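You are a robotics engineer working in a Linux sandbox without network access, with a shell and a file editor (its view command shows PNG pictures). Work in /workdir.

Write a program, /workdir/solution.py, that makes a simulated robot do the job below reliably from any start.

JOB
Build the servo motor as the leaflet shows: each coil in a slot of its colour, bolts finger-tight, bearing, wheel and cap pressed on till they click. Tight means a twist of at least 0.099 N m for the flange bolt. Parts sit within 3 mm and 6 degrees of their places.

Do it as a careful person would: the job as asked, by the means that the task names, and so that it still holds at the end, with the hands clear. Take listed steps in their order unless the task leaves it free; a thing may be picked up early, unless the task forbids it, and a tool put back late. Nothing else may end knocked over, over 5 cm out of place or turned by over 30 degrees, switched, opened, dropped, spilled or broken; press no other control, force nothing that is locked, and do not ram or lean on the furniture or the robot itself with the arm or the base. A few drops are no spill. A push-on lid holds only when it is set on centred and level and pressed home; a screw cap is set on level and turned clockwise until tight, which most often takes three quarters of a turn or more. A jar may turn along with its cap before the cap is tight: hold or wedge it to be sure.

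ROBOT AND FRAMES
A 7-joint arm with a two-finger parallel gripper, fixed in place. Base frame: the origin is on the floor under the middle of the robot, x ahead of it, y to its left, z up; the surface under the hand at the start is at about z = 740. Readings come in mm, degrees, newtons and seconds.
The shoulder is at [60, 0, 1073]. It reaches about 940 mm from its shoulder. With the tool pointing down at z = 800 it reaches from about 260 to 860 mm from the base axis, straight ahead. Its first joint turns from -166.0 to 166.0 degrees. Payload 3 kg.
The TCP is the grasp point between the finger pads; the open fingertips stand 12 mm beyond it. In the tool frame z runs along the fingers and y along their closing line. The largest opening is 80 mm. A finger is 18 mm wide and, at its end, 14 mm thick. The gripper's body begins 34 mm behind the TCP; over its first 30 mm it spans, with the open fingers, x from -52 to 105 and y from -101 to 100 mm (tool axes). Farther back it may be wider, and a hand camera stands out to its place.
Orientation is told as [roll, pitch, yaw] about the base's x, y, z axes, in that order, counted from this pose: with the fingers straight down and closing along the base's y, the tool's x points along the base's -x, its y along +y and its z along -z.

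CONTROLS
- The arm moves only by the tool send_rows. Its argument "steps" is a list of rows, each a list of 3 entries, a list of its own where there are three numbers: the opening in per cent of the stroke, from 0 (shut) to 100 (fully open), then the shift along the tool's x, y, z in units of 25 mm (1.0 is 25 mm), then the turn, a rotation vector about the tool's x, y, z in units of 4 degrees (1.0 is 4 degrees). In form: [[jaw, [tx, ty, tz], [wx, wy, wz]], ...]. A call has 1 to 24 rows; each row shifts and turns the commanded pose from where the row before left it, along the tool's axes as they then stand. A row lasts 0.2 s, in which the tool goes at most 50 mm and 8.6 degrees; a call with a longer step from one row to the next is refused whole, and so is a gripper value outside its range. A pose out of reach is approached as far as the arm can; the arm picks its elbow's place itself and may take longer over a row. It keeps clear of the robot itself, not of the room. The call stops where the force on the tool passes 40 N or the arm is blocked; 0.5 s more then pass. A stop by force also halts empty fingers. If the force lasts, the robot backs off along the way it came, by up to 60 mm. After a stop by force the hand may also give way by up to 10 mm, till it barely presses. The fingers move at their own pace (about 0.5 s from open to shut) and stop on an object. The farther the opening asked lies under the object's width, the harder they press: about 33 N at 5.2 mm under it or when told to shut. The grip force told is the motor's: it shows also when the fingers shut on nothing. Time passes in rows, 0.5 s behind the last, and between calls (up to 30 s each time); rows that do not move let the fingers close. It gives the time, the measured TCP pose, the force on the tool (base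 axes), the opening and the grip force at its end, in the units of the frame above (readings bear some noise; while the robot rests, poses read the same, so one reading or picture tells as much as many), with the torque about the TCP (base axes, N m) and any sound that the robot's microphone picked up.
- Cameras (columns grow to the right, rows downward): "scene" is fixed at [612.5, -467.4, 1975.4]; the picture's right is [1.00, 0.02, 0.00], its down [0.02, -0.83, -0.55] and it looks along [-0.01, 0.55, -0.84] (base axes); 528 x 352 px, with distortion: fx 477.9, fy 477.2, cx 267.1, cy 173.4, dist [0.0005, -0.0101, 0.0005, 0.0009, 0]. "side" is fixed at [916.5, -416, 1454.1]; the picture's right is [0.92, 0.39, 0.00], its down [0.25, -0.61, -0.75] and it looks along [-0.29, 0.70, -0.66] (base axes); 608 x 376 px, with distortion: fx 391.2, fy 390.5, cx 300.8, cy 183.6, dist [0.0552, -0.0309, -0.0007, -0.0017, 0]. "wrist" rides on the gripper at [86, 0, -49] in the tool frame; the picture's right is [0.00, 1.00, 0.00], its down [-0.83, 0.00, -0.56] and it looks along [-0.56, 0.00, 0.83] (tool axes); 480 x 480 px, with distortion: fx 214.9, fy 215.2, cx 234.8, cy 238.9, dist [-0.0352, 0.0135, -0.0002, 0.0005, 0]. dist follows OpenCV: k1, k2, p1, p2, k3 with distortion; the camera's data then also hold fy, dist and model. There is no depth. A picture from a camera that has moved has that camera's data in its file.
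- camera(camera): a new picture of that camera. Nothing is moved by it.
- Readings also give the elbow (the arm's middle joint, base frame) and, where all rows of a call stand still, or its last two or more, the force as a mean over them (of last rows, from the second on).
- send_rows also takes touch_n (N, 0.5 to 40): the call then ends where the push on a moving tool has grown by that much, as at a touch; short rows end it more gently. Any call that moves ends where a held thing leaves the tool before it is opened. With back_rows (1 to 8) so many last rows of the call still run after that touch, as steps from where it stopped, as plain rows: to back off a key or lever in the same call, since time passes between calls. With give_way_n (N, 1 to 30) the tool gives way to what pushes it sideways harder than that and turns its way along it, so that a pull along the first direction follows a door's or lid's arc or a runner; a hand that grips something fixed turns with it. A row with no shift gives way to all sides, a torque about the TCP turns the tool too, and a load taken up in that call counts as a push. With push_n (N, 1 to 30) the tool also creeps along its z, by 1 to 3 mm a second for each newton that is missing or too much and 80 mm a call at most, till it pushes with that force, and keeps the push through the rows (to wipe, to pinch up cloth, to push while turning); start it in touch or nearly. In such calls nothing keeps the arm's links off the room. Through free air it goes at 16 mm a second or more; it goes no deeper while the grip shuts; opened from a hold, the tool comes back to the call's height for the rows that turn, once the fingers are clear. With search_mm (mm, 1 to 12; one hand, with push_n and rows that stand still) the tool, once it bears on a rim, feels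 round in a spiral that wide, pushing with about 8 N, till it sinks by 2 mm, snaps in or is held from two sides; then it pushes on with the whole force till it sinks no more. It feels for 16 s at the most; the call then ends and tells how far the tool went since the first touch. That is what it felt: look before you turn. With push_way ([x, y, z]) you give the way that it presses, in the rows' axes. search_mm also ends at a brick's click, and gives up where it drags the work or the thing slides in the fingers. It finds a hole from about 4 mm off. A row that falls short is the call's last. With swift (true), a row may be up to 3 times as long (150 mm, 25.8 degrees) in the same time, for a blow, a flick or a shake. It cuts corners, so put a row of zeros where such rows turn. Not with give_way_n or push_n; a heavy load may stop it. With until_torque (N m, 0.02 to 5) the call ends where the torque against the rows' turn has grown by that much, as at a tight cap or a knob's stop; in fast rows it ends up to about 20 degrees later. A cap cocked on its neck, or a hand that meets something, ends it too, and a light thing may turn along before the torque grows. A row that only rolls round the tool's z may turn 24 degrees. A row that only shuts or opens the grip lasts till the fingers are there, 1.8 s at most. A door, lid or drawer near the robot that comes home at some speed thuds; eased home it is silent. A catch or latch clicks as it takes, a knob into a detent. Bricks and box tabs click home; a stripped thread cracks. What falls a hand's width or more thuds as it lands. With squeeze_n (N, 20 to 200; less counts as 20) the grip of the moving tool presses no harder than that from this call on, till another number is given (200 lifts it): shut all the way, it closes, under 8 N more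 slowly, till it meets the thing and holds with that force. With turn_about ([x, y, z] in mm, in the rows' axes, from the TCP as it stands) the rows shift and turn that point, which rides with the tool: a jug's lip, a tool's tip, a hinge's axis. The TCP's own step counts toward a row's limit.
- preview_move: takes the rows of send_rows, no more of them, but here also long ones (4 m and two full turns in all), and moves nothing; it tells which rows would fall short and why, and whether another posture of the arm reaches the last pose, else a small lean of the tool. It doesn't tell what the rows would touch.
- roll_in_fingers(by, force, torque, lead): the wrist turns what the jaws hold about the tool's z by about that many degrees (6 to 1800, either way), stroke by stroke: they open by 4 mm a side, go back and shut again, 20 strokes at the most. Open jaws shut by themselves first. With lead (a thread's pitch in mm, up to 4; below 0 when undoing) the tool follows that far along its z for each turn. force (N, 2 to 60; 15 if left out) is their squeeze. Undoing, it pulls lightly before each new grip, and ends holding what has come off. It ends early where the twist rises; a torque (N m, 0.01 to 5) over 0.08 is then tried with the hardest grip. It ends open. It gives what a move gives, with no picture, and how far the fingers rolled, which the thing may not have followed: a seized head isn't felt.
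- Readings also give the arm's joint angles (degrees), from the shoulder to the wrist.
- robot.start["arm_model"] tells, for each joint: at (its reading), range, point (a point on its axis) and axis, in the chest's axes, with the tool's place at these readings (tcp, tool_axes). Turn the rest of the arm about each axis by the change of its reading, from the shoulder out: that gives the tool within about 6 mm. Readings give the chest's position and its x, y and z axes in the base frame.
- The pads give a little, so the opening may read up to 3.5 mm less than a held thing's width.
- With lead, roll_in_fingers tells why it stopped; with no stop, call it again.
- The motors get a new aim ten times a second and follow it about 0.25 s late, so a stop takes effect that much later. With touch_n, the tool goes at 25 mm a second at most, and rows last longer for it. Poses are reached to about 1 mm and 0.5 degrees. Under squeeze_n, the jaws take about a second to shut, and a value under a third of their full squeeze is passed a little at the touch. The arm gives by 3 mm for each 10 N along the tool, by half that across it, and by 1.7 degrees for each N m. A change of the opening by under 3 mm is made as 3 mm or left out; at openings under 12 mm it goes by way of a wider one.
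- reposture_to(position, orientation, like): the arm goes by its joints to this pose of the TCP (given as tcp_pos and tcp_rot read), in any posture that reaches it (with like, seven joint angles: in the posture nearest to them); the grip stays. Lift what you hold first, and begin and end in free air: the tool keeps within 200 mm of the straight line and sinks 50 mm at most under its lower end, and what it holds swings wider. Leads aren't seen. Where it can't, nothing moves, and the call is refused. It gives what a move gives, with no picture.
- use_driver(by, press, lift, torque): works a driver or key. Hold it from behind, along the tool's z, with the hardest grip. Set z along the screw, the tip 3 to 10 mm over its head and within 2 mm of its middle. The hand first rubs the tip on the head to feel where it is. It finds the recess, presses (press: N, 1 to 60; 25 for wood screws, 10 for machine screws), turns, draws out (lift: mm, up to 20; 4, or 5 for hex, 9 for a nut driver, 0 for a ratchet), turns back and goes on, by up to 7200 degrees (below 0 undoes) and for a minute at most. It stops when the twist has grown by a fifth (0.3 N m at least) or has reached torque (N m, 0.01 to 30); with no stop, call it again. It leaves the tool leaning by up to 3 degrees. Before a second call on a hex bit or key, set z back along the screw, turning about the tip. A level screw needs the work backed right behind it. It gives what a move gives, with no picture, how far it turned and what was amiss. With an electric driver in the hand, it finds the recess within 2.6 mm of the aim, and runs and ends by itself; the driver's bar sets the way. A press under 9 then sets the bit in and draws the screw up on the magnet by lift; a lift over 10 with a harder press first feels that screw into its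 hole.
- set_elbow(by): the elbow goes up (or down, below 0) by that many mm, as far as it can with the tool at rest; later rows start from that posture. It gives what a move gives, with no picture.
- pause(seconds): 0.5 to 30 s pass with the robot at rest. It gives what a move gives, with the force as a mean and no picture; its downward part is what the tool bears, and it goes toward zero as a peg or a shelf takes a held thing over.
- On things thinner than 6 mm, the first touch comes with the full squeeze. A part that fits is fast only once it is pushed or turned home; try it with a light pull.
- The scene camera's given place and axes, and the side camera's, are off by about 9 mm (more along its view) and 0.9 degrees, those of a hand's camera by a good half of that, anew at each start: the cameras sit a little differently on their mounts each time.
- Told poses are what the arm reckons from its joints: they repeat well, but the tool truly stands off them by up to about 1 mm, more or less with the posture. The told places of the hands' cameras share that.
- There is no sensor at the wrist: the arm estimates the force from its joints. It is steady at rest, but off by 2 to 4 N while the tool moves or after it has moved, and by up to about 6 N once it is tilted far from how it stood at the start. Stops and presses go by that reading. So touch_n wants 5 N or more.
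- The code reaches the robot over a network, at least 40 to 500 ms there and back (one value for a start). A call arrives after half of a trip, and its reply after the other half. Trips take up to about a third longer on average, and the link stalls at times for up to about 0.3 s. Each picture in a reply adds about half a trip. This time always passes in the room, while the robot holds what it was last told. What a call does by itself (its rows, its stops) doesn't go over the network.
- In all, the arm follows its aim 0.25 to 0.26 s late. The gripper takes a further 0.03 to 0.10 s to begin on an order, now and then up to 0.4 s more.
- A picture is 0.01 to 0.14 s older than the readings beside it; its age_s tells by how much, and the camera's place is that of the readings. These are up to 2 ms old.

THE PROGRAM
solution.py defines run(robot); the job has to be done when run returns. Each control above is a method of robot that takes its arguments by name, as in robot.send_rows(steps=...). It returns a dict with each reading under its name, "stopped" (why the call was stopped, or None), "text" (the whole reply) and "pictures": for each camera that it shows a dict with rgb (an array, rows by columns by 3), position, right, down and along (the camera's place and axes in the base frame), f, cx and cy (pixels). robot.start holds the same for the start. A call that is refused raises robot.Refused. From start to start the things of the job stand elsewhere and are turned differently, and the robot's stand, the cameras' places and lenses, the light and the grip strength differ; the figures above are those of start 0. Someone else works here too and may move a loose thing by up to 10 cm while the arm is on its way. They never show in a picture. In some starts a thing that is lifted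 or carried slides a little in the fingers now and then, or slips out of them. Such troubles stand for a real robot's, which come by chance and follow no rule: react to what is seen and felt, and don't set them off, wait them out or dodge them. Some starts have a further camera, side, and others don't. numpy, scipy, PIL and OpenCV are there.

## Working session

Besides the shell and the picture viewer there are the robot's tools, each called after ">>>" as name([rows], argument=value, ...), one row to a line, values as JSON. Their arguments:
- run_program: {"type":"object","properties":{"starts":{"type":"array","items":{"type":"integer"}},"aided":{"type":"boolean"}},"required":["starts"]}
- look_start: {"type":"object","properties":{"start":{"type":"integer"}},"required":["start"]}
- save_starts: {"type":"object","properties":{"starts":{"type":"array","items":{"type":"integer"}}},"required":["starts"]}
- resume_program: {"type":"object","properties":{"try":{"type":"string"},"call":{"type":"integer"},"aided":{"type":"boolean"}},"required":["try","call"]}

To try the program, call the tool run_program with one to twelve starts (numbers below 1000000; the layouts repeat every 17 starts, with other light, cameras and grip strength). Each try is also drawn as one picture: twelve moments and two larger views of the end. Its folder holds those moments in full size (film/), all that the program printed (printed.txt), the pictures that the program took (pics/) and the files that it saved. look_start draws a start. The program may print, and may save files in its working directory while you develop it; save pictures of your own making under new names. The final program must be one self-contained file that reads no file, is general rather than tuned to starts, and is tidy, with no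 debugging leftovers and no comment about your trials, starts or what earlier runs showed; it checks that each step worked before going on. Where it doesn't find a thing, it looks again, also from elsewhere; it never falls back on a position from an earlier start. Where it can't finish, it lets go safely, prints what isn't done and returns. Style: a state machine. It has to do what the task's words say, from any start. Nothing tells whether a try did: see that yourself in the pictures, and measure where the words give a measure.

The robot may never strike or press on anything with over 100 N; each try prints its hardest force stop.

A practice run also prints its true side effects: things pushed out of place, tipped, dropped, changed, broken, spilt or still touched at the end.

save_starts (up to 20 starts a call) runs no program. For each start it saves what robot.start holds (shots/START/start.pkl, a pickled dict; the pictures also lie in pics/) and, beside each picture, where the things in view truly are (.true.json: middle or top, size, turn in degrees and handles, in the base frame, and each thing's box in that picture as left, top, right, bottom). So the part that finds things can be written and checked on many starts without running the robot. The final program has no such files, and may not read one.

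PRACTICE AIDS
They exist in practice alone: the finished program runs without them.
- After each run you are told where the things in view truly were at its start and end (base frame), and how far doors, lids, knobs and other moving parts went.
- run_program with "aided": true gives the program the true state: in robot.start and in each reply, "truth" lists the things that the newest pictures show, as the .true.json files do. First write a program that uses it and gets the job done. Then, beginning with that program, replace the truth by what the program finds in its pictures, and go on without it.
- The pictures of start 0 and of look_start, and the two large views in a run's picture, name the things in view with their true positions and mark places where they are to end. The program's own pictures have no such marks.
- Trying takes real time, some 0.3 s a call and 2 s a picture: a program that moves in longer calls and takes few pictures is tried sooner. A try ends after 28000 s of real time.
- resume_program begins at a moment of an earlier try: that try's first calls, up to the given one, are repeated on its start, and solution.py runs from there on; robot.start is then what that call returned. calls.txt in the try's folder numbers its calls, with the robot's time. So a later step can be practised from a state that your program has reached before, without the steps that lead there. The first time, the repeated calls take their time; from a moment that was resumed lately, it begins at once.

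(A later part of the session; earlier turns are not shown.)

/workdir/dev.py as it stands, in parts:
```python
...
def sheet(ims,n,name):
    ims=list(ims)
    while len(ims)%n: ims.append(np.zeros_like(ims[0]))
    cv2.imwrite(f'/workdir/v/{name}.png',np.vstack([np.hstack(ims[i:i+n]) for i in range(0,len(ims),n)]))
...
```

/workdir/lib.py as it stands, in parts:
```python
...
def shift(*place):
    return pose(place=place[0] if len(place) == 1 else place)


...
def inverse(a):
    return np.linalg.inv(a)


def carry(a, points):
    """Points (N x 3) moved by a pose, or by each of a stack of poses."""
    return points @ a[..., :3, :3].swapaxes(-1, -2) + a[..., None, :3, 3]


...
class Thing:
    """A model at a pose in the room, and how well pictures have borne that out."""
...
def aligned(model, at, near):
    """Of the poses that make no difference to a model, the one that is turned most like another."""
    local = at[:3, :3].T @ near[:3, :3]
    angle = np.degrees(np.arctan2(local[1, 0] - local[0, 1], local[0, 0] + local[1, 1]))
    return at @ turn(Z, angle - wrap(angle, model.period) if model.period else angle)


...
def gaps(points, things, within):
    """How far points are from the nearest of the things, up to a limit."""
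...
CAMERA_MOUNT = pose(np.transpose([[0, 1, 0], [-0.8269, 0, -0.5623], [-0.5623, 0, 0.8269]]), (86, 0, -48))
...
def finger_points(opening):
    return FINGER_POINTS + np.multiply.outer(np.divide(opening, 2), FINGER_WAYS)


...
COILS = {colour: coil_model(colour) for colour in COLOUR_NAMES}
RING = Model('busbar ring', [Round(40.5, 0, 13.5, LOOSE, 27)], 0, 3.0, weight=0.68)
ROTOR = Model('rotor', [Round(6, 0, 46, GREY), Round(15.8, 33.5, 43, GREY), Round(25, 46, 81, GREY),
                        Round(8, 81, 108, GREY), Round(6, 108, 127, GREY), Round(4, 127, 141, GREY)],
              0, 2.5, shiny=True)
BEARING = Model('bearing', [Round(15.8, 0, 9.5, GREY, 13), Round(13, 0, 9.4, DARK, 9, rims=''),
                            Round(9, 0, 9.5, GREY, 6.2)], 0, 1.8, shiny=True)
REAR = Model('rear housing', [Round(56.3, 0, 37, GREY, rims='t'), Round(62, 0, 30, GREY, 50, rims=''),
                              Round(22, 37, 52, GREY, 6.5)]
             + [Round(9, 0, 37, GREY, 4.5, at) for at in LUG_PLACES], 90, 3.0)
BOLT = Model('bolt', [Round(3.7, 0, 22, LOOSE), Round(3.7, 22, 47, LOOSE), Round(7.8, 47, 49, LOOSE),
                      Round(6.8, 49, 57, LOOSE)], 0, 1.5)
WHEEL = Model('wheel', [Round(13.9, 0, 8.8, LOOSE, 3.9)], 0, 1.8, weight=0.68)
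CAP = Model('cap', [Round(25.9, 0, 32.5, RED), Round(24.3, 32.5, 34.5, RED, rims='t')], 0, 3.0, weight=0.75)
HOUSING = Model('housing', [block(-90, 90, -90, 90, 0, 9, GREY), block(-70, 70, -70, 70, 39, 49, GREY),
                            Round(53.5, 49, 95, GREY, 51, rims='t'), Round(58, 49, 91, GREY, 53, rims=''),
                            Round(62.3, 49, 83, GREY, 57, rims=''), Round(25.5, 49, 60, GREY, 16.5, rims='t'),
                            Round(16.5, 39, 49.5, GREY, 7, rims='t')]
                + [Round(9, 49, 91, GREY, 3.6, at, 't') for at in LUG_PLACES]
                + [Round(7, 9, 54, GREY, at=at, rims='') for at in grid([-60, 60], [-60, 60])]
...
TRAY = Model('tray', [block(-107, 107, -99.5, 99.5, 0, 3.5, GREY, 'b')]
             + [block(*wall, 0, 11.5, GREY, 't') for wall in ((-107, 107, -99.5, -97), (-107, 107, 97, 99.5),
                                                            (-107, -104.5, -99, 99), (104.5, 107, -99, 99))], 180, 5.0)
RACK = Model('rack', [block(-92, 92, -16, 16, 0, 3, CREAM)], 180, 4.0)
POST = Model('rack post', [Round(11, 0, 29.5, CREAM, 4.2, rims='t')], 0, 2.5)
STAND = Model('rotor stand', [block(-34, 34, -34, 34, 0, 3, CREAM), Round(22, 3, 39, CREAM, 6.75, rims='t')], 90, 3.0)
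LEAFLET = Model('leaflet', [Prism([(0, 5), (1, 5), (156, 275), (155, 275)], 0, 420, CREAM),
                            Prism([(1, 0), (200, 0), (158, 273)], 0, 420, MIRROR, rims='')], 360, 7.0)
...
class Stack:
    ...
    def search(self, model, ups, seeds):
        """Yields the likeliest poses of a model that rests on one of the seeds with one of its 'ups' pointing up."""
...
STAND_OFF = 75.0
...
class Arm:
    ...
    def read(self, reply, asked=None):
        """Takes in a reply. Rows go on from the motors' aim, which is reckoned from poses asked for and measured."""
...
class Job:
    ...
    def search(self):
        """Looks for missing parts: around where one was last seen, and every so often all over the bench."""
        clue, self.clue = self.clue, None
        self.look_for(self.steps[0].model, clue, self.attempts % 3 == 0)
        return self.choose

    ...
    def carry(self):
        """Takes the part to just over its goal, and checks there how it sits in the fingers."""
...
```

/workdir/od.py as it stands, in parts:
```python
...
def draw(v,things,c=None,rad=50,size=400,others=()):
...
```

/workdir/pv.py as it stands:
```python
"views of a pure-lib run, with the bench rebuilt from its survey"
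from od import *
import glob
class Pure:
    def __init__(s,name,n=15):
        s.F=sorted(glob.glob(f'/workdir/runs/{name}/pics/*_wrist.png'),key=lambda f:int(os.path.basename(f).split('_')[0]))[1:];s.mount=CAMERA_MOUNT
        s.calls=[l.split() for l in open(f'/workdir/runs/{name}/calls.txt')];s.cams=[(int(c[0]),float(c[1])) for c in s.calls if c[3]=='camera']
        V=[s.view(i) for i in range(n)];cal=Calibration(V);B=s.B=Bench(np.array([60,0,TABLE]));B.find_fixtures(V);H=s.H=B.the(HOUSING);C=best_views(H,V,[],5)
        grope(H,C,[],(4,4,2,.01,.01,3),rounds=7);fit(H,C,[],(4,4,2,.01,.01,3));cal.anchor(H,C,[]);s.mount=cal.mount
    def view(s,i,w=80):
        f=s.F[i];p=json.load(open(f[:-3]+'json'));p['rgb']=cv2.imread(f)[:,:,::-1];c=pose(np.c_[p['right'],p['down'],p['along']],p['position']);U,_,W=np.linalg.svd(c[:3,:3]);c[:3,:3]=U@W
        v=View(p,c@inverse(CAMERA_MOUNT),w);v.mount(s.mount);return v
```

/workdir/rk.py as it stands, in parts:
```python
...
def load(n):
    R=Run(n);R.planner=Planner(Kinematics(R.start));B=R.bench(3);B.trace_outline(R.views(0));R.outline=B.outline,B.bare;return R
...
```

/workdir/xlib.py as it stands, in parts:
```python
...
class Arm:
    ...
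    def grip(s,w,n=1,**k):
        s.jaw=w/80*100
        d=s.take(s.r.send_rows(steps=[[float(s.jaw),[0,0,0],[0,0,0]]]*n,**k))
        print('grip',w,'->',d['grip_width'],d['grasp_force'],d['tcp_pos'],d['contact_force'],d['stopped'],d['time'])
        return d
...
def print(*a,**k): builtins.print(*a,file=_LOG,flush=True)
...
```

View /workdir/v/fin_027_start238.png

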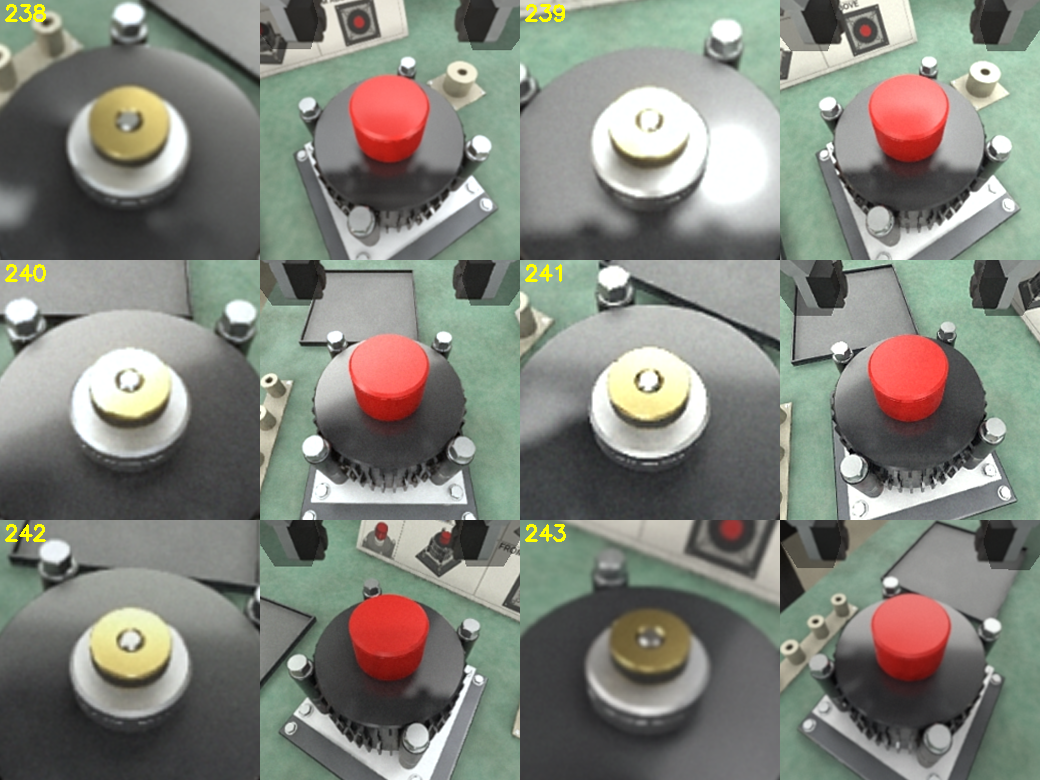

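View /workdir/v/fin_027_start244.png

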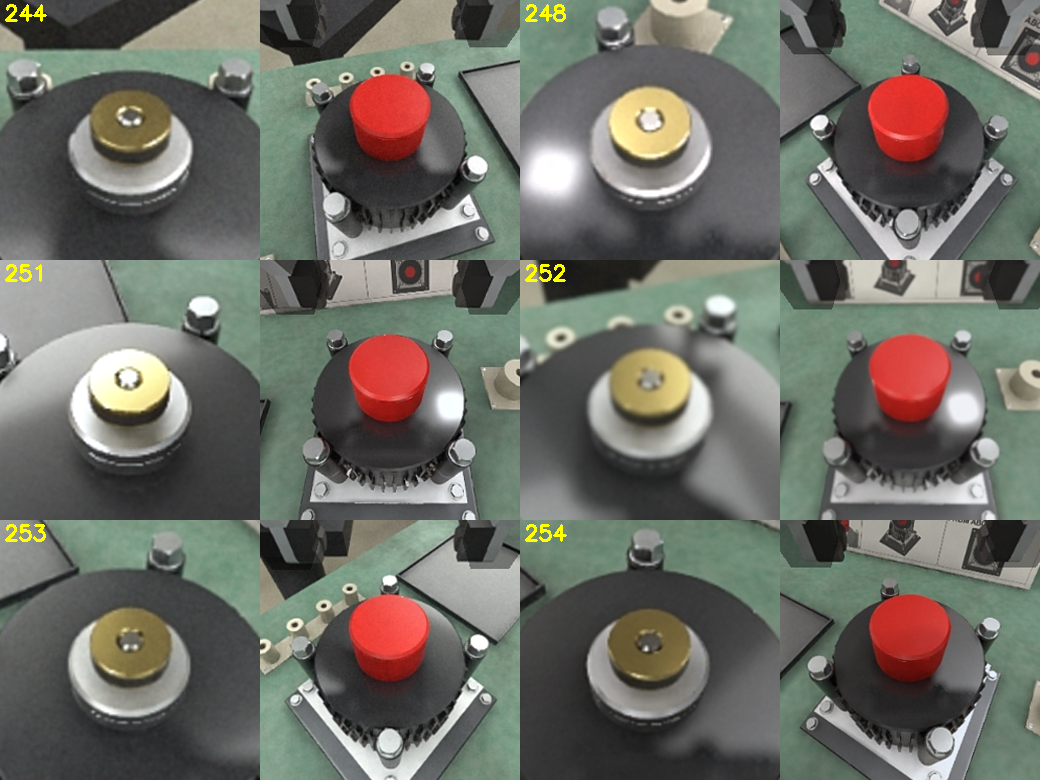

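View /workdir/v/q.png

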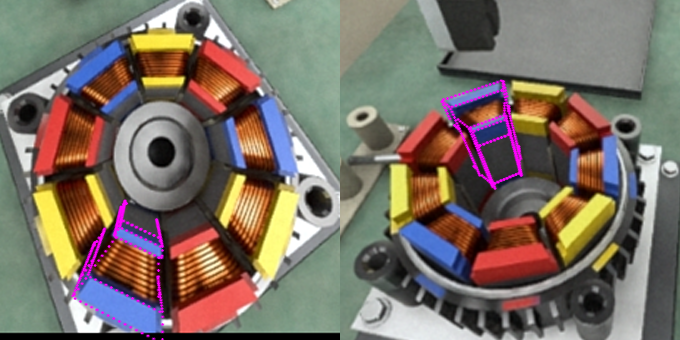

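```bash
cd /workdir && for r in 027_start254 027_start242; do python3 - $r <<'EOF'
import sys,json,glob,os
r=sys.argv[1];C=[l.split() for l in open(f'/workdir/runs/{r}/calls.txt')]
F=sorted(glob.glob(f'/workdir/runs/{r}/pics/*_wrist.png'),key=lambda f:int(os.path.basename(f).split('_')[0]))[1:]
k=0;t=0;seg=[];out=[]
for c in C:
    d=float(c[1])-t;t=float(c[1])
    if c[3]=='camera':
        p=json.load(open(F[k][:-3]+'json'))['position']
        out.append((k,c[0],t,seg,[round(x) for x in p]));seg=[];k+=1
    else: seg.append(c[3][:2].replace('se','')+f'{d:.1f}')
for i,o in enumerate(out):
    if 6<=len(o[3])<=8 and i+3<len(out) and all(len(out[i+j][3])<=3 for j in (1,2,3)) and o[2]>700: print(r[-3:],o[0],o[1],o[2],' '.join(o[3]),out[i-1][4])
EOF
done; sed -n 1,40p od.py | cut -c1-260
```

```text
254 94 318 732.8 1.7 1.3 4.3 1.2 1.7 1.4 [325, 385, 983]
254 119 414 930.8 1.8 1.3 6.1 1.3 1.7 1.5 [476, 459, 1056]
254 131 461 1024.0 1.8 1.3 4.5 1.6 1.7 1.4 [453, 497, 1036]
254 158 560 1279.1 1.6 4.5 1.7 1.1 2.1 3.0 [577, 347, 861]
254 165 579 1331.2 1.5 4.6 1.4 1.3 2.3 2.5 [594, 365, 861]
254 174 606 1395.1 2.5 1.3 2.6 1.6 1.3 1.6 1.5 [459, 323, 887]
254 181 629 1444.1 2.3 1.3 2.6 1.3 1.3 1.7 1.5 [385, 528, 1030]
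242 123 457 866.6 1.4 1.1 4.1 1.0 1.4 1.2 [561, -127, 1011]
242 130 482 917.1 2.0 1.0 2.1 1.0 1.1 1.4 1.2 [577, -298, 898]
242 137 508 969.6 1.8 1.1 2.2 1.2 1.0 1.5 1.5 [697, -296, 886]
242 150 549 1058.3 1.4 4.1 1.4 0.8 1.8 3.4 [668, -54, 824]
242 174 626 1193.2 1.5 1.0 2.3 1.2 0.8 1.4 1.2 [605, -89, 1028]
242 185 663 1282.3 1.4 4.3 5.6 1.0 2.0 2.3 [670, -55, 823]
242 202 707 1363.1 1.2 4.3 5.7 1.6 1.0 1.4 2.0 [698, -55, 824]
"offline helpers for the real modules"
import sys,time,pickle,json,os; sys.path.insert(0,'/workdir')
from lib import *
from dev import sheet
np.set_printoptions(suppress=True,linewidth=200,precision=2)
def survey(s,run='009'):
    L=pickle.load(open(f'/workdir/runs/{run}_start{s}/log.pkl','rb'))
    V=[View(p,p['tool'],p['w']) for p in L['views']]
    for v,p in zip(V,L['views']): v.tag=p['tag'];v.mount(CAMERA_MOUNT)
    f=f'/workdir/runs/{run}_start{s}/cal.pkl'
    if not os.path.exists(f): pickle.dump(calibrate(V),open(f,'wb'))
    M,P=pickle.load(open(f,'rb'))
    for v in V: v.mount(M)
    T={}
    for p in L['views']:
        for t in p['truth'] or []: T[(t['name'],tuple(np.round(np.array(t['centre'])/3)))]=t
    return V,M,P,list(T.values()),L['start']
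def ortho(V,c,z,half,st,yaw=0,g=10):
    a,b=np.meshgrid(np.arange(-half,half,st),np.arange(half,-half,-st))
    P=np.array([c[0],c[1],TABLE+z])+a[...,None]*heading(yaw)+b[...,None]*heading(yaw+90);S=0;W=1e-9
    for v in V:
        u,d=v.project(P);w=sample(v.clear,u)*(d>20)*(np.maximum(v.eye[2]-P[...,2],0)/length(v.eye-P)**2)**4;w=w*1e10
        S=S+w[...,None]*cv2.remap(v.rgb,u.astype(np.float32),None,cv2.INTER_CUBIC);W=W+w
    from meas import grid as gr
    return gr((S/W[...,None]).astype(np.uint8)[:,:,::-1].copy(),half,st,g)
def draw(v,things,c=None,rad=50,size=400,others=()):
    if c is None: s=size/480;M=np.array([[s,0,0],[0,s,0.]])
    else:
        u,d=v.project(np.array(c,float));s=size/2/(215*rad/length(c-v.eye));M=np.array([[s,0,size/2-s*u[0]],[0,s,size/2-s*u[1]]])
    im=cv2.warpAffine(np.ascontiguousarray((v.rgb*(.6+.4*v.clear[...,None])).astype(np.uint8)[:,:,::-1]),M,(size,size),flags=cv2.INTER_CUBIC)
    for t in things:
        p,_,o=t.model.contours(carry(inverse(t.pose),v.eye[None])[0]);ok=v.sees(carry(t.pose,p+.3*o),[t,*others])
        for u in v.project(carry(t.pose,p[ok]))[0]@M[:,:2].T+M[:,2]:
            if abs(u).max()<2000: cv2.circle(im,(int(u[0]*16),int(u[1]*16)),12 if c is not None else 2,(255,0,255),-1,cv2.LINE_AA,4)
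    return np.ascontiguousarray(im[::-1,::-1])
NAMES={'red coil':'red coil','yellow coil':'yellow coil','blue coil':'blue coil','rotor':'servo rotor','busbar ring':'busbar ring','rear housing':'rear housing','bearing':'sealed bearing','bolt':'flange bolt'}
def terr(t,T):
    c=[x for x in T if x['name']==NAMES.get(t.model.name)]
    if not c: return None,None
    x=min(c,key=lambda x:length(t.middle-x['centre']));return t.middle-x['centre'],x
```

```bash
cd /workdir && cat > q.py <<'EOF'
from pv import *
ims=[]
for name,idx in (('027_start254',(156,157,159,164,166)),('027_start242',(149,151,184,201,203))):
    P=Pure.__new__(Pure);P.mount=CAMERA_MOUNT
    P.F=sorted(glob.glob(f'/workdir/runs/{name}/pics/*_wrist.png'),key=lambda f:int(os.path.basename(f).split('_')[0]))[1:]
    for i in idx:
        im=draw(P.view(i),[],size=330);cv2.putText(im,f'{name[-3:]}:{i}',(4,20),0,.6,(0,255,255),2);ims.append(im)
sheet(ims,5,'q')
EOF
timeout 100 python3 q.py
```

```text
(no output)
```

View /workdir/v/q.png

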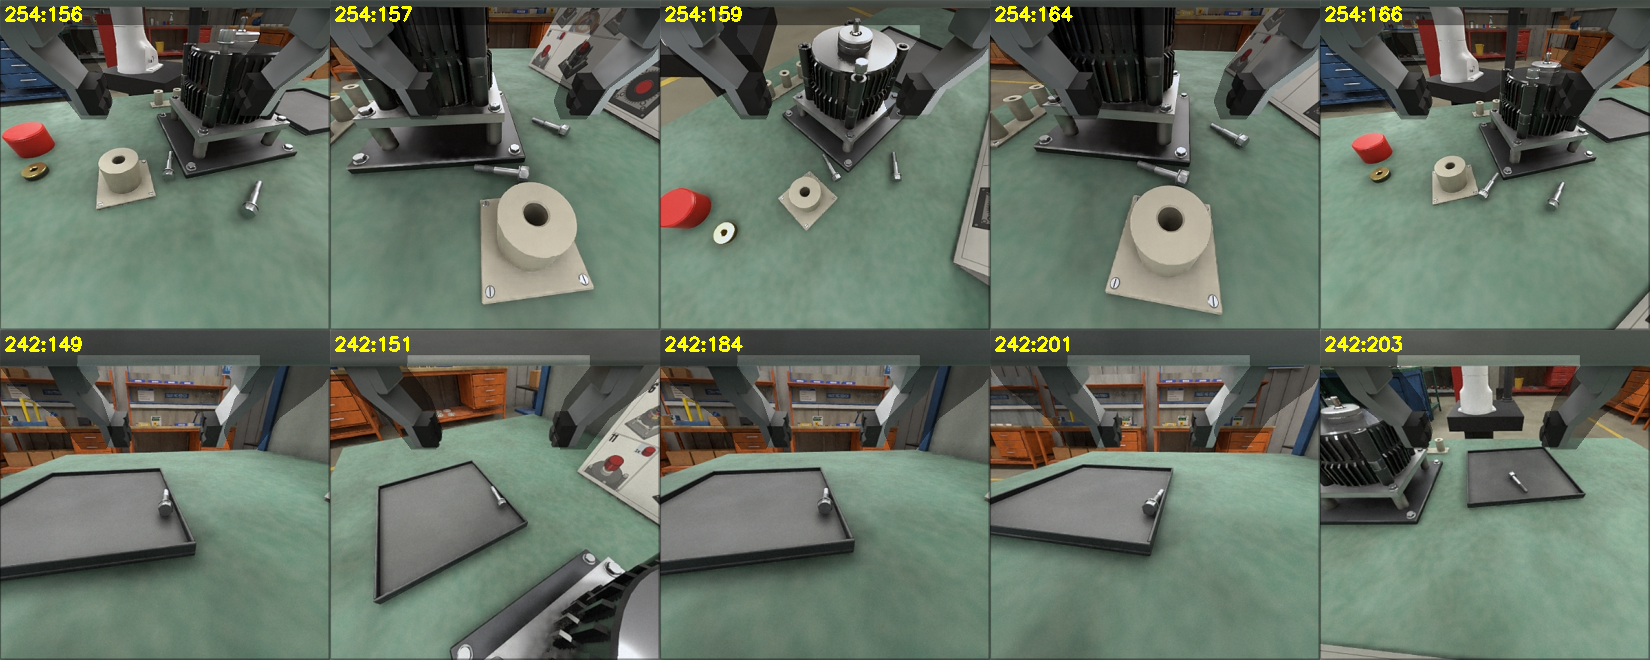

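```bash
cd /workdir && cat src/d_hand.py && sed -n 140,240p src/k_plan.py && grep -n "def gaps" -A16 src/c_solids.py
```

```text
# ----------------------------------------------------------------------------------------------------------- the hand

CAMERA_MOUNT = pose(np.transpose([[0, 1, 0], [-0.8269, 0, -0.5623], [-0.5623, 0, 0.8269]]), (86, 0, -48))
FINGERTIP = 12.0
FINGER_SECTIONS = np.array([[12, 9, 0, 14], [-8, 9, 0, 17], [-22, 10.5, 8, 26], [-35, 10.5, 0, 26]])
"""A finger's cross-sections: level, half width, and how far its inner and outer faces are behind the pad."""


def finger_corners(opening, side):
    return np.array([[[x, side * (opening / 2 + y), level] for x, y in
                      ((-half, inner), (half, inner), (half, outer), (-half, outer))]
                     for level, half, inner, outer in FINGER_SECTIONS])


def hand_outlines(opening):
    """The corners of the convex pieces of the hand that show in its camera's pictures."""
    yield grid([-18, 20], [-101, 101], [-34, -45])
    for side in (-1, 1):
        corners = finger_corners(opening, side)
        for i in range(len(corners) - 1):
            yield corners[i:i + 2].reshape(-1, 3)


def skin(corners, step):
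    """Points all over a box-like piece, which is given by its corners as a 2 x 2 x 2 block."""
    corners = np.reshape(corners, (2, 2, 2, 3)).astype(float)
    counts = [np.ceil(length(np.diff(corners, axis=axis)).max() / step) + 1 for axis in range(3)]
    lattice = ndimage.zoom(corners, np.r_[np.divide(counts, 2), 1], order=1, mode='nearest')
    outside = np.ones(lattice.shape[:3], bool)
    outside[1:-1, 1:-1, 1:-1] = False
    return lattice[outside]


def bar(profile, half, step):
    return skin([[x, y, z] for x, z in profile for y in (-half, half)], step)


FINGER_POINTS = np.concatenate([skin(finger_corners(0, side)[i:i + 2, [0, 1, 3, 2]], step)
                                for side in (-1, 1) for i, step in enumerate((3.4, 6, 7))])
FINGER_WAYS = np.repeat([-Y, Y], len(FINGER_POINTS) // 2, 0)
PALM_POINTS = np.concatenate([bar([(-18, -34), (18, -34), (-25, -95), (25, -95)], 101, 11),
                              bar([(-52, -45), (-28, -45), (-52, -82), (-28, -82)], 18, 10),
                              bar([(76, -62), (97, -49), (90, -82), (108, -68)], 14, 10),
                              bar([(25, -82), (78, -64), (30, -100), (86, -80)], 14, 14)])
WRIST_BALLS = np.array([[0, 0, -135, 52], [0, -70, -132, 42], [0, 75, -125, 32], [0, 0, -190, 50], [0, 0, -245, 50.0]])
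FOREARM_BALLS = np.array([[0, 0, 53], [0, 75, 54], [-80, 85, 45], [-160, 50, 56], [-240, 0, 62], [-330, 0, 68.0]])
"""Balls that fill the forearm: how far each is from the wrist along the fifth and the sixth axis, and its radius."""


def finger_points(opening):
    return FINGER_POINTS + np.multiply.outer(np.divide(opening, 2), FINGER_WAYS)
        spare = [gaps(carry(poses, FINGER_POINTS), things, 2.0).min(1) - 1.5,
                 (np.minimum(gaps(palm, things, 8.0), palm[..., 2] - TABLE).min(1) - 7) / 2,
                 (self.link_gaps(joints, things) - 12) / 3, (self.kinematics.slack(joints) - 10) / 3,
                 (joints[:, 3] - 50) / 3, -5.0 * ~reached]
        return np.maximum(np.negative(spare), 0).sum(0)

    def strokes(self, draws, thing, bench, least):
        """The tool's first poses and the ways for strokes given by their measures, their cost, and what they lack."""
        (angle, stroke, aside, back, level, yaw, tilt), things = draws.T, bench.things(thing)
        shell, ahead = carry(thing.pose, thing.model.shell[::8]), heading(angle)
        place, ways = thing.middle * [1, 1, 0] + TABLE * Z, stroke[:, None] * ahead
        tips = np.c_[-back, aside, shell[:, 2].min() - TABLE + level + 9 * np.sin(np.radians(tilt))]
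        tools = shift(place) @ turn(Z, angle) @ shift(tips) @ turn(Z, yaw) @ turn(Y, tilt) @ shift(FINGERTIP * Z) @ DOWN
        gain = bench.openness(place + ways, thing, 200) - bench.openness(place[None], thing, 200)
        room = np.min([gaps(shell + share * ways[:, None], things, 5.0).min(1) for share in spread(0, 1, 0.1)], 0)
        snag = np.maximum(min(gaps(shell, things, 5.0).min(), 0) - room, 0)
        bite = -np.min([thing.distance(carry(shift(along * ahead) @ tools, FINGER_POINTS[::3]), 20.0).min(1)
                        for along in (5, 9, 13, 17)], 0)
        spare = [(gain - least) / 5, 2.5 - snag, bite - 1.5, (bench.margin(place + ways) - BRINK) / 5]
        cost = 0.2 * abs(aside) + 0.02 * stroke + (tilt / 30) ** 2 + 3 * snag - 0.25 * gain - 3 * np.minimum(bite, 4)
        return tools, ways, cost, np.maximum(np.negative(spare), 0).sum(0)

    def rake(self, thing, bench, least):
        """A stop for the shut fingers behind a thing, and the way to draw it from there into the open; or None.

        The stroke has to gain at least so much in openness. It is found by lots, drawn ever nearer to the best.
        """
        things, (low, high) = bench.things(thing), STROKE_RANGES.T
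        draws = self.lots.uniform(low, high, (1500, len(low)))
        for scatter in 0.1 * 0.8 ** np.arange(12):
            tools, ways, cost, lack = self.strokes(draws, thing, bench, least)
            some = np.argsort(lack, kind='stable')[:300]
            draws, tools, ways, cost, lack = (each[some] for each in (draws, tools, ways, cost, lack))
            lack += self.cramp(tools, [thing, *things]) + self.cramp(tools @ shift(0, 0, -40), [thing, *things]) / 2
            lack += sum(self.cramp(shift(share * ways) @ tools, things) for share in (0.3, 0.65, 1)) / 2
            best = np.argsort(cost + 15 * lack)[:30]
            near = np.repeat(draws[best], 7, 0) + scatter * self.lots.normal(0, high - low, (210, len(low)))
            draws = np.r_[draws[best], np.clip(near, low, high)]
        tools, ways, cost, lack = self.strokes(draws[:30], thing, bench, least)
        for share in (1, 0.8, 0.6, 0.4, 0.2, 0):
            first = share == 0
            more, joints = self.appraise(shift(share * ways) @ tools, 0, things + [thing] * first, corridor=first)
            cost += np.where(lack < 0.5, more / 4, np.inf)
        i = cost.argmin()
        return (Stop(tools[i], joints[i], 0, cost[i]), ways[i]) if np.isfinite(cost[i]) else None

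    def viewpoint(self, points, things, screens, near, distance, eyes):
        """A stop from which the camera sees the points, near a posture but not near the given eyes; or None."""
        middle, choices = points.mean(0), grid(np.arange(0, 360, 30), (-30, -12, 8), (distance, distance + 60))
        cameras = (shift(middle) @ turn(Z, choices[:, 0]) @ turn(Y, choices[:, 1]) @ DOWN
                   @ pose(CAMERA_MOUNT[:3, :3], -choices[:, 2:] * CAMERA_MOUNT[:3, 2]))
        poses = cameras @ inverse(CAMERA_MOUNT)
        cost, joints = self.appraise(poses, 80, things, spare=22.0, corridor=False)
        cost += length(joints - near) / 40 + (choices[:, 2] - distance) / 20
        for i in np.flatnonzero(np.isfinite(cost)):
            eye = cameras[i, :3, 3]
            hidden = np.any([thing.cast(eye, unit(points - eye)) < length(points - eye) - 1 for thing in screens], 0)
            cost[i] += 20 * hidden.mean() + sum(12 * ramp(angle_between(eye - middle, other - middle), 42, 15)
                                                for other in eyes)
        i = cost.argmin()
        return Stop(poses[i], joints[i], 80, cost[i]) if np.isfinite(cost[i]) else None

    def course(self, corners, start, end):
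        """Postures and poses, a row apart, on the way by the joints through the corners from one pose to another."""
        steps = np.linspace(0, len(corners) - 1, 120)
        joints = np.transpose([np.interp(steps, np.arange(len(corners)), joint) for joint in np.transpose(corners)])
        poses, share = self.kinematics.forward(joints)[0], steps[:, None] / steps[-1]
        first, last = np.concatenate(difference(poses[0], start)), np.concatenate(difference(poses[-1], end))
        poses = nudge(poses, *np.split(first + share * (last - first), 2, 1))
        move, spin = difference(poses[:-1], poses[1:])
        effort = np.r_[0, np.cumsum(np.maximum(length(move) / 44, length(spin) / 7.0) + 1e-6)]
        marks = np.interp(np.linspace(0, effort[-1], int(effort[-1]) + 2), effort, np.arange(len(effort)))
        before = np.minimum(marks.astype(int), len(move) - 1)
        rest = (marks - before)[:, None]
        return joints[before], nudge(poses[before], rest * move[before], rest * spin[before])

    def raised(self, joints, height):
        tool = self.kinematics.forward(joints[None])[0]
        out = (tool[0, :3, 3] - self.kinematics.shoulder) * [1, 1, 0]
        goal = shift(height * (Z - 0.5 * unit(out) * ramp(length(out), 550, 750))) @ tool
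        return self.kinematics.solve(goal, joints, settle=False, rounds=10)[0][0]

    def route(self, joints, start, stop, opening, load, things):
        """The lowest way to a stop that keeps the hand and its load clear of everything."""
        points = np.concatenate([finger_points(opening)[::3], PALM_POINTS[::2], load])
        best, heights = (-np.inf, None), grid(*[(0, 50, 110, 180, 260)] * 2)
        for up, down in heights[np.argsort(heights.sum(1), kind='stable')]:
            corners = [self.raised(end, height) for end, height in ((joints, up), (stop.joints, down)) if height]
            postures, poses = self.course([joints, *corners, stop.joints], start, stop.pose)
            swept = carry(np.concatenate([poses, nudge(poses[:-1], *np.divide(difference(poses[:-1], poses[1:]), 2))]),
                          points)
            room = np.minimum(gaps(swept, things, 30.0), swept[..., 2] - TABLE - 45).min(1)
            room[:len(poses)] = np.minimum(room[:len(poses)], self.link_gaps(postures, things))
            wanted = np.min([room[end] - 1 + 0.2 * length(swept - swept[end]).min(1) for end in (0, len(poses) - 1)], 0)
            margin = (room - np.minimum(wanted, TRAVEL_GAP)).min()
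            best = max(best, (margin, (postures, poses)), key=lambda option: option[0])
            if margin >= 0:
                break
        return best[1]
213:def gaps(points, things, within):
214-    """How far points are from the nearest of the things, up to a limit."""
215-    out = np.full(points.shape[:-1], within)
216-    if points.size:
217-        low, high = points.reshape(-1, 3).min(0), points.reshape(-1, 3).max(0)
218-        for thing in things:
219-            if length(np.clip(thing.middle, low, high) - thing.middle) < thing.model.radius + within:
220-                out = np.minimum(out, thing.distance(points, within))
221-    return out
```

```bash
cd /workdir && cat > snag.py <<'EOF'
"closing-sweep gap of every recorded grasp against its outcome"
from od import *
import glob,re
M={m.name:m for m in [HOUSING,LEAFLET,TRAY,RACK,POST,STAND,REAR,CAP,RING,ROTOR,BEARING,WHEEL,BOLT,*COILS.values()]}
rows=[]
for f in sorted(glob.glob('runs/01[4-9]_*/log.pkl')+glob.glob('runs/02[0-6]_*/log.pkl')):
    D=pickle.load(open(f,'rb'));S=D['states'];T=open(f[:-3]+'txt').read();parts=re.split(r'^[A-Z_]+ \[(\d+)\]',T,flags=re.M);txt={int(a):b for a,b in zip(parts[1::2],parts[2::2])}
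    for k,s in enumerate(S[:-1]):
        if s['name']!='grasp': continue
        P=[p for p in D['pics'] if p['state']==k-1]
        m=re.search(r'w([\d.]+) grip.* open(\d+)',txt.get(k-2,''))
        if not P or not m: continue
        w,o=float(m[1]),float(m[2]);tool=P[-1]['tool']@shift(0,0,STAND_OFF)
        if s['part'][0] in M and 'part' in S[k-1]:
            mod=M[s['part'][0]];tool=aligned(mod,s['part'][1],S[k-1]['part'][1])@inverse(S[k-1]['part'][1])@tool
        th=[Thing(M[n],p) for n,p,c in s['fixed']+s['loose']+s['fitted'] if not np.allclose(p,s['part'][1])]
        g=[gaps(carry(tool,finger_points(x)),th,6.).min() for x in np.linspace(o,w,5)]
        rows.append((min(g),g[0],f[5:-8],k,s['part'][0],w,o,S[k+1]['name'],'STOP' if re.search('force (on|pass|limit)|stopped.*force',txt[k]) else ''))
    del D
pickle.dump(rows,open('/tmp/snag.pkl','wb'));print(len(rows))
for lo,hi in ((-99,-1),(-1,0),(0,1),(1,3),(3,99)):
    R=[r for r in rows if lo<=r[0]<hi];print(lo,hi,len(R),Counter(r[7]+r[8] for r in R))
for r in sorted(rows)[:30]: print(*[round(float(x),1) if isinstance(x,float) else x for x in r])
print([r[2:] for r in rows if r[8]])
EOF
timeout 550 python3 snag.py; grep -h -i "force" runs/01[7-9]*/log.txt runs/022*/log.txt | grep -v "'force'" | cut -c1-230 | head
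```

```text
971
-99 -1 4 Counter({'carry': 2, 'lose': 1, 'loseSTOP': 1})
-1 0 7 Counter({'carry': 4, 'loseSTOP': 3})
0 1 15 Counter({'carry': 10, 'loseSTOP': 2, 'recover': 1, 'dismissSTOP': 1, 'carrySTOP': 1})
1 3 26 Counter({'carry': 22, 'lose': 3, 'carrySTOP': 1})
3 99 919 Counter({'carry': 865, 'recover': 29, 'lose': 13, 'loseSTOP': 6, 'dismiss': 3, 'put_back': 1, 'recoverSTOP': 1, 'carrySTOP': 1})
-2.3 0.3 017_start91 74 yellow coil 21.0 52.0 lose 
-1.8 1.6 017_start91 81 yellow coil 21.0 52.0 lose STOP
-1.2 -0.9 017_start85 235 bolt 8.0 29.0 carry 
-1.1 -1.1 017_start87 198 bolt 57.0 73.0 carry 
-0.9 1.6 019_start119 6 red coil 30.0 46.0 carry 
-0.6 -0.4 017_start88 181 bolt 15.0 36.0 carry 
-0.6 1.4 017_start85 16 red coil 30.0 46.0 carry 
-0.6 -0.6 018_start118 212 bolt 57.0 80.0 lose STOP
-0.3 -0.3 022_start152 216 bolt 57.0 80.0 lose STOP
-0.3 -0.3 018_start118 307 bolt 57.0 73.0 lose STOP
-0.2 3.5 019_start132 89 yellow coil 30.0 49.0 carry 
0.0 0.0 022_start144 235 bolt 8.0 18.0 carry STOP
0.0 0.0 018_start113 227 bolt 8.0 14.0 carry 
0.1 0.6 017_start101 214 bolt 57.0 80.0 lose STOP
0.2 2.2 014_start68 6 red coil 30.0 46.0 carry 
0.2 0.2 017_start94 140 bolt 8.0 24.0 carry 
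0.3 3.6 017_start91 28 red coil 30.0 49.0 carry 
0.4 0.4 022_start142 14 red coil 61.0 74.0 carry 
0.4 0.4 022_start144 121 bolt 8.0 24.0 dismiss STOP
0.5 0.5 014_start76 217 bolt 15.0 36.0 carry 
0.5 2.1 018_start102 16 red coil 30.0 46.0 carry 
0.6 0.6 018_start118 205 bolt 57.0 74.0 lose STOP
0.6 0.6 022_start157 218 bolt 8.0 18.0 carry 
0.8 0.8 018_start111 160 bolt 8.0 24.0 carry 
0.9 0.9 017_start94 150 bolt 8.0 18.0 carry 
0.9 0.9 022_start144 113 bolt 8.0 18.0 recover 
1.1 1.1 017_start101 198 bolt 15.0 21.0 lose 
1.1 1.1 018_start110 104 bolt 8.0 18.0 carry 
1.1 6.0 017_start86 148 bolt 57.0 73.0 carry 
1.1 1.1 022_start147 96 bolt 15.0 36.0 carry 
[('014_start68', 106, 'yellow coil', 61.0, 77.0, 'lose', 'STOP'), ('014_start68', 113, 'yellow coil', 61.0, 77.0, 'lose', 'STOP'), ('014_start68', 120, 'yellow coil', 61.0, 77.0, 'lose', 'STOP'), ('017_start101', 214, 'bolt', 57.0, 80.0, 'lose', 'STOP'), ('017_start85', 112, 'yellow coil', 30.0, 46.0, 'recover', 'STOP'), ('017_start91', 81, 'yellow coil', 21.0, 52.0, 'lose', 'STOP'), ('017_start94', 170, 'bolt', 15.0, 44.0, 'lose', 'STOP'), ('018_start118', 205, 'bolt', 57.0, 74.0, 'lose', 'STOP'), ('018_start118', 212, 'bolt', 57.0, 80.0, 'lose', 'STOP'), ('018_start118', 307, 'bolt', 57.0, 73.0, 'lose', 'STOP'), ('019_start119', 142, 'busbar ring', 13.5, 30.0, 'lose', 'STOP'), ('019_start134', 146, 'bolt', 57.0, 73.0, 'carry', 'STOP'), ('022_start144', 121, 'bolt', 8.0, 24.0, 'dismiss', 'STOP'), ('022_start144', 235, 'bolt', 8.0, 18.0, 'carry', 'STOP'), ('022_start145', 160, 'bolt', 8.0, 24.0, 'carry', 'STOP'), ('022_start146', 146, 'busbar ring', 13.5, 30.0, 'lose', 'STOP'), ('022_start152', 216, 'bolt', 57.0, 80.0, 'lose', 'STOP')]
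   #80 t233 send7 {'touch_n': 7.0} [648.2  -1.7 789.1] F [ 0.4 -0.4  0.9] w 20.2 stopped in row 5: the force on the tool changed by as much as was asked; the commanded pose now lies on the row's line, as far along as the tool got
   #98 t271 send11 {'touch_n': 7.0} [422.1 443.2 850.1] F [-1.5 -0.9  0.9] w 20.2 stopped in row 11: the force on the tool changed by as much as was asked; the commanded pose now lies on the row's line, as far along as the tool go
   #117 t308 send11 {'touch_n': 7.0} [383.5 497.1 865.6] F [ 0.6  1.8 -4.1] w 20.2 stopped in row 6: the force on the tool changed by as much as was asked; the commanded pose now lies on the row's line, as far along as the tool go
   #140 t357 send11 {'touch_n': 7.0} [359.1 436.3 862.9] F [-1.6 -0.1 -0.3] w 20.2 stopped in row 7: the force on the tool changed by as much as was asked; the commanded pose now lies on the row's line, as far along as the tool go
   #149 t380 send11 {'touch_n': 7.0} [358.7 436.6 856.7] F [ 0.   1.2 -1.5] w 20.2 stopped in row 10: the force on the tool changed by as much as was asked; the commanded pose now lies on the row's line, as far along as the tool g
   #226 t532 send7 {'touch_n': 7.0} [659.2 106.7 800.5] F [-0.7 -0.1  0.9] w 20.9 stopped in row 5: the force on the tool changed by as much as was asked; the commanded pose now lies on the row's line, as far along as the tool got
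   #243 t561 send11 {'touch_n': 7.0} [350.3 460.2 869.8] F [ 1.1  1.9 -7. ] w 20.2 stopped in row 5: the force on the tool changed by as much as was asked; the commanded pose now lies on the row's line, as far along as the tool go
   #288 t652 send7 {'touch_n': 7.0} [658.2 110.9 769.3] F [-1.8  0.2 -0.6] w 19.8 stopped in row 6: the force on the tool changed by as much as was asked; the commanded pose now lies on the row's line, as far along as the tool got
   #310 t698 send7 {'touch_n': 7.0} [579.4  62.1 772.9] F [ 0.5 -0.9  0.9] w 20.5 stopped in row 6: the force on the tool changed by as much as was asked; the commanded pose now lies on the row's line, as far along as the tool got
   #327 t735 send11 {'touch_n': 7.0} [408.8 491.4 856.8] F [-0.1  0.2 -2.4] w 20.2 stopped in row 9: the force on the tool changed by as much as was asked; the commanded pose now lies on the row's line, as far along as the tool go
```

```bash
cd /workdir && for f in runs/01[4-9]*/log.txt runs/02[0-6]*/log.txt; do awk -v f=$f '/^[A-Z_]+ \[/{st=$1" "$2" "$3" "$4} /stopped/ && /force/ && !/as much as was asked/ {print substr(f,6,12), st, "|", prev; print "      ", substr($0,1,190)} {prev=substr($0,1,90)}' $f; done | sed 's/  */ /g' | head -50
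```

```text
014_start68/ TIGHTEN [261] real1836 cpu304 | #691 t1443 roll {'by': 1800, 'force': 40, 'torque': 0.2, 'lead': 1.25} [667.2 317.8 889
 keys {'stopped': None, 'time': 1443.4, 'tcp_pos': [667.2, 317.8, 889.9], 'tcp_rot': [0.1, 0.2, -95.5], 'contact_force': [-0.3, 0.3, 0.4], 'mean force': [-0.53, 0.38, 0.47], 'moment': [-0.
014_start68/ TIGHTEN [261] real1836 cpu304 | #694 t1514 send3 {'touch_n': 8.0} [667.6 316.9 885.6] F [-1.1 0. 0.8] w 22.6 
 #695 t1536 roll {'by': 1800, 'force': 40, 'torque': 0.2, 'lead': 1.25} [667.1 318.5 886.3] F [-0.2 -0.6 0. ] w 22.6 fingers rolled: 42.0 | strokes: 2 | stopped: the twist at the wrist ro
014_start68/ TIGHTEN [263] real2020 cpu304 | #704 t1676 send3 {'touch_n': 8.0} [600.9 252. 885.9] F [-1.2 -0.4 0.8] w 20.6 
 #705 t1695 roll {'by': 1800, 'force': 40, 'torque': 0.2, 'lead': 1.25} [600.9 251.9 886.6] F [-0.5 -1.6 0.8] w 20.6 fingers rolled: 22.0 | strokes: 2 | stopped: the twist at the wrist ro
014_start68/ TIGHTEN [265] real2197 cpu304 | #714 t1825 send3 {'touch_n': 8.0} [535.3 318. 886.1] F [-1.1 -1.6 0.1] w 20.0 
 #715 t1857 roll {'by': 1800, 'force': 40, 'torque': 0.2, 'lead': 1.25} [535.3 318. 885.2] F [-0.2 -1. 0.5] w 20.0 fingers rolled: 209.0 | strokes: 4 | stopped: the twist at the wrist r
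014_start68/ TIGHTEN [267] real2374 cpu305 | #724 t1998 send3 {'touch_n': 8.0} [602. 384.4 885.5] F [-1.1 -0.5 1.2] w 20.6 
 #725 t2016 roll {'by': 1800, 'force': 40, 'torque': 0.2, 'lead': 1.25} [600.8 383.5 884.9] F [ 0. -1. 0.7] w 20.0 fingers rolled: 11.0 | strokes: 2 | stopped: the twist at the wrist ro
014_start69/ TIGHTEN [252] real1848 cpu237 | #632 t1444 roll {'by': 1800, 'force': 40, 'torque': 0.2, 'lead': 1.25} [531. 322.9 891
 keys {'stopped': None, 'time': 1444.4, 'tcp_pos': [531.0, 322.9, 891.3], 'tcp_rot': [0.0, 0.2, -65.7], 'contact_force': [-1.6, 0.8, -0.5], 'mean force': [-1.61, 0.87, -0.53], 'moment': [0
014_start69/ TIGHTEN [252] real1848 cpu237 | #635 t1506 send3 {'touch_n': 8.0} [530.5 323.4 886.7] F [ 0.2 0.4 -0.8] w 21.2 
 #636 t1539 roll {'by': 1800, 'force': 40, 'torque': 0.2, 'lead': 1.25} [530.8 322.7 887.1] F [-1.2 3.5 0.4] w 20.9 fingers rolled: 235.0 | strokes: 4 | stopped: the twist at the wrist r
014_start69/ TIGHTEN [254] real2038 cpu237 | #646 t1676 send3 {'touch_n': 8.0} [465. 389. 885.6] F [-1.6 1. -0.7] w 20.3 
 #647 t1708 roll {'by': 1800, 'force': 40, 'torque': 0.2, 'lead': 1.25} [464.5 388.1 884.6] F [-1.2 1.4 -0.7] w 20.3 fingers rolled: 184.0 | strokes: 4 | stopped: the twist at the wrist r
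014_start69/ TIGHTEN [256] real2219 cpu237 | #656 t1849 send3 {'touch_n': 8.0} [596.9 388.7 885.7] F [-1.9 3. 0.5] w 20.3 
 #657 t1871 roll {'by': 1800, 'force': 40, 'torque': 0.2, 'lead': 1.25} [596.9 388.7 885.6] F [-0.3 1.5 -0.4] w 20.3 fingers rolled: 41.0 | strokes: 2 | stopped: the twist at the wrist ro
014_start69/ TIGHTEN [258] real2385 cpu238 | #667 t2015 send3 {'touch_n': 8.0} [531.2 454.5 885.4] F [-1.2 1.3 0.5] w 20.3 
 #668 t2036 roll {'by': 1800, 'force': 40, 'torque': 0.2, 'lead': 1.25} [530.9 454.2 885.4] F [-1.2 2.5 -0.3] w 20.3 fingers rolled: 42.0 | strokes: 2 | stopped: the twist at the wrist ro
014_start72/ TIGHTEN [229] real1796 cpu202 | #580 t1269 roll {'by': 1800, 'force': 40, 'torque': 0.2, 'lead': 1.25} [ 603.4 -197. 
 keys {'stopped': None, 'time': 1269.1, 'tcp_pos': [603.4, -197.0, 889.1], 'tcp_rot': [-0.2, -0.9, -150.6], 'contact_force': [-0.9, -0.7, -1.3], 'mean force': [-1.1, -0.66, -1.16], 'moment
014_start72/ TIGHTEN [229] real1796 cpu202 | #583 t1341 send3 {'touch_n': 8.0} [ 603.6 -195.7 885.4] F [-1. -0.4 0.2] w 23.4 
 #584 t1363 roll {'by': 1800, 'force': 40, 'torque': 0.2, 'lead': 1.25} [ 603.6 -196.8 886.2] F [-0.1 -0.7 0.3] w 22.7 fingers rolled: 42.0 | strokes: 2 | stopped: the twist at the wrist
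014_start72/ TIGHTEN [231] real1977 cpu203 | #593 t1504 send3 {'touch_n': 8.0} [ 603.8 -102.2 885.6] F [-0.1 0. -1.2] w 22.4 
 #594 t1526 roll {'by': 1800, 'force': 40, 'torque': 0.2, 'lead': 1.25} [ 603.4 -103.6 885.3] F [-1.5 -0.3 -0.1] w 23.0 fingers rolled: 64.0 | strokes: 3 | stopped: the twist at the wrist
014_start72/ TIGHTEN [233] real2150 cpu203 | #603 t1667 send4 {'touch_n': 8.0} [ 697.3 -103.7 885.4] F [-0.2 -1. -1. ] w 20.6 
 #604 t1688 roll {'by': 1800, 'force': 40, 'torque': 0.2, 'lead': 1.25} [ 696.4 -103.5 885.1] F [-0.7 -0.3 -0.9] w 20.0 fingers rolled: 64.0 | strokes: 3 | stopped: the twist at the wrist
014_start72/ TIGHTEN [235] real2325 cpu203 | #613 t1819 send3 {'touch_n': 8.0} [ 696.9 -195.6 885.9] F [-0.9 -1.3 -0.2] w 20.6 
 #614 t1852 roll {'by': 1800, 'force': 40, 'torque': 0.2, 'lead': 1.25} [ 696.5 -197.1 884.6] F [-0.7 -1.3 -0.3] w 20.0 fingers rolled: 261.0 | strokes: 4 | stopped: the twist at the wris
014_start73/ TIGHTEN [189] real1026 cpu156 | #461 t902 roll {'by': 1800, 'force': 40, 'torque': 0.2, 'lead': 1.25} [ 603.1 -246.2 8
 keys {'stopped': None, 'time': 902.1, 'tcp_pos': [603.1, -246.2, 889.4], 'tcp_rot': [0.6, -0.2, -155.4], 'contact_force': [0.0, 0.2, 0.0], 'mean force': [0.07, 0.34, 0.14], 'moment': [-0.
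014_start73/ TIGHTEN [189] real1026 cpu156 | #464 t964 send3 {'touch_n': 8.0} [ 603.6 -245.4 886.6] F [ 0.2 -0.1 0.1] w 22.4 
 #465 t996 roll {'by': 1800, 'force': 40, 'torque': 0.2, 'lead': 1.25} [ 603. -246.2 886.7] F [-0.2 0. 0.6] w 21.7 fingers rolled: 235.0 | strokes: 4 | stopped: the twist at the wrist
014_start73/ TIGHTEN [191] real1256 cpu156 | #474 t1134 send3 {'touch_n': 8.0} [ 697. -245.6 885. ] F [ 0.7 -1.1 0.7] w 19.8 
 #475 t1153 roll {'by': 1800, 'force': 40, 'torque': 0.2, 'lead': 1.25} [ 697.2 -245.9 885.5] F [ 0.9 -1.2 -0.3] w 20.8 fingers rolled: 22.0 | strokes: 2 | stopped: the twist at the wrist
014_start73/ TIGHTEN [193] real1459 cpu156 | #484 t1294 send3 {'touch_n': 8.0} [ 602.8 -152.2 885.2] F [ 1. 1.4 -0.6] w 19.8 
 #485 t1313 roll {'by': 1800, 'force': 40, 'torque': 0.2, 'lead': 1.25} [ 603.2 -152.9 884.9] F [ 0.8 -0.1 1.1] w 20.2 fingers rolled: 22.0 | strokes: 2 | stopped: the twist at the wrist
014_start73/ TIGHTEN [195] real1645 cpu156 | #494 t1451 send3 {'touch_n': 8.0} [ 695.6 -152.3 886.2] F [1. 0. 0.9] w 19.8 
 #495 t1472 roll {'by': 1800, 'force': 40, 'torque': 0.2, 'lead': 1.25} [ 696.5 -152.9 885.9] F [ 1.2 -1.2 -1.3] w 19.8 fingers rolled: 32.0 | strokes: 2 | stopped: the twist at the wrist
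014_start76/ TIGHTEN [232] real1732 cpu224 | #591 t1218 roll {'by': 1800, 'force': 40, 'torque': 0.2, 'lead': 1.25} [460.2 251.7 888
 keys {'stopped': None, 'time': 1217.8, 'tcp_pos': [460.2, 251.7, 888.9], 'tcp_rot': [0.5, -0.1, -65.2], 'contact_force': [1.4, 0.8, -1.3], 'mean force': [1.35, 0.72, -1.44], 'moment': [-0
014_start76/ TIGHTEN [232] real1732 cpu224 | #594 t1289 send3 {'touch_n': 8.0} [459.6 253.3 886. ] F [-1.3 0.8 -2.4] w 20.0 
 #595 t1310 roll {'by': 1800, 'force': 40, 'torque': 0.2, 'lead': 1.25} [459.9 252. 885.9] F [ 0.9 0.8 -0.9] w 20.0 fingers rolled: 64.0 | strokes: 3 | stopped: the twist at the wrist ro
014_start76/ TIGHTEN [234] real1887 cpu224 | #604 t1450 send3 {'touch_n': 8.0} [525.6 319.3 885.9] F [-0.6 0.4 -1.5] w 20.0 
 #605 t1473 roll {'by': 1800, 'force': 40, 'torque': 0.2, 'lead': 1.25} [526.1 318.5 886. ] F [ 0.4 -0.5 -0.9] w 20.0 fingers rolled: 87.0 | strokes: 3 | stopped: the twist at the wrist ro
014_start76/ TIGHTEN [236] real2084 cpu224 | #615 t1617 send3 {'touch_n': 8.0} [394.1 318.5 885.9] F [-2. 0.1 -0.3] w 23.0 
 #616 t1639 roll {'by': 1800, 'force': 40, 'torque': 0.2, 'lead': 1.25} [394.1 318.6 885.8] F [ 1.5 1.7 -1.2] w 20.0 fingers rolled: 85.0 | strokes: 3 | stopped: the twist at the wrist ro
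014_start76/ TIGHTEN [238] real2266 cpu224 | #625 t1780 send3 {'touch_n': 8.0} [459. 384.6 886.1] F [-0.4 -0.4 -1.6] w 20.0 
 #626 t1802 roll {'by': 1800, 'force': 40, 'torque': 0.2, 'lead': 1.25} [460.2 383.8 885.1] F [ 0.8 0.8 -0.5] w 20.0 fingers rolled: 87.0 | strokes: 3 | stopped: the twist at the wrist ro
```

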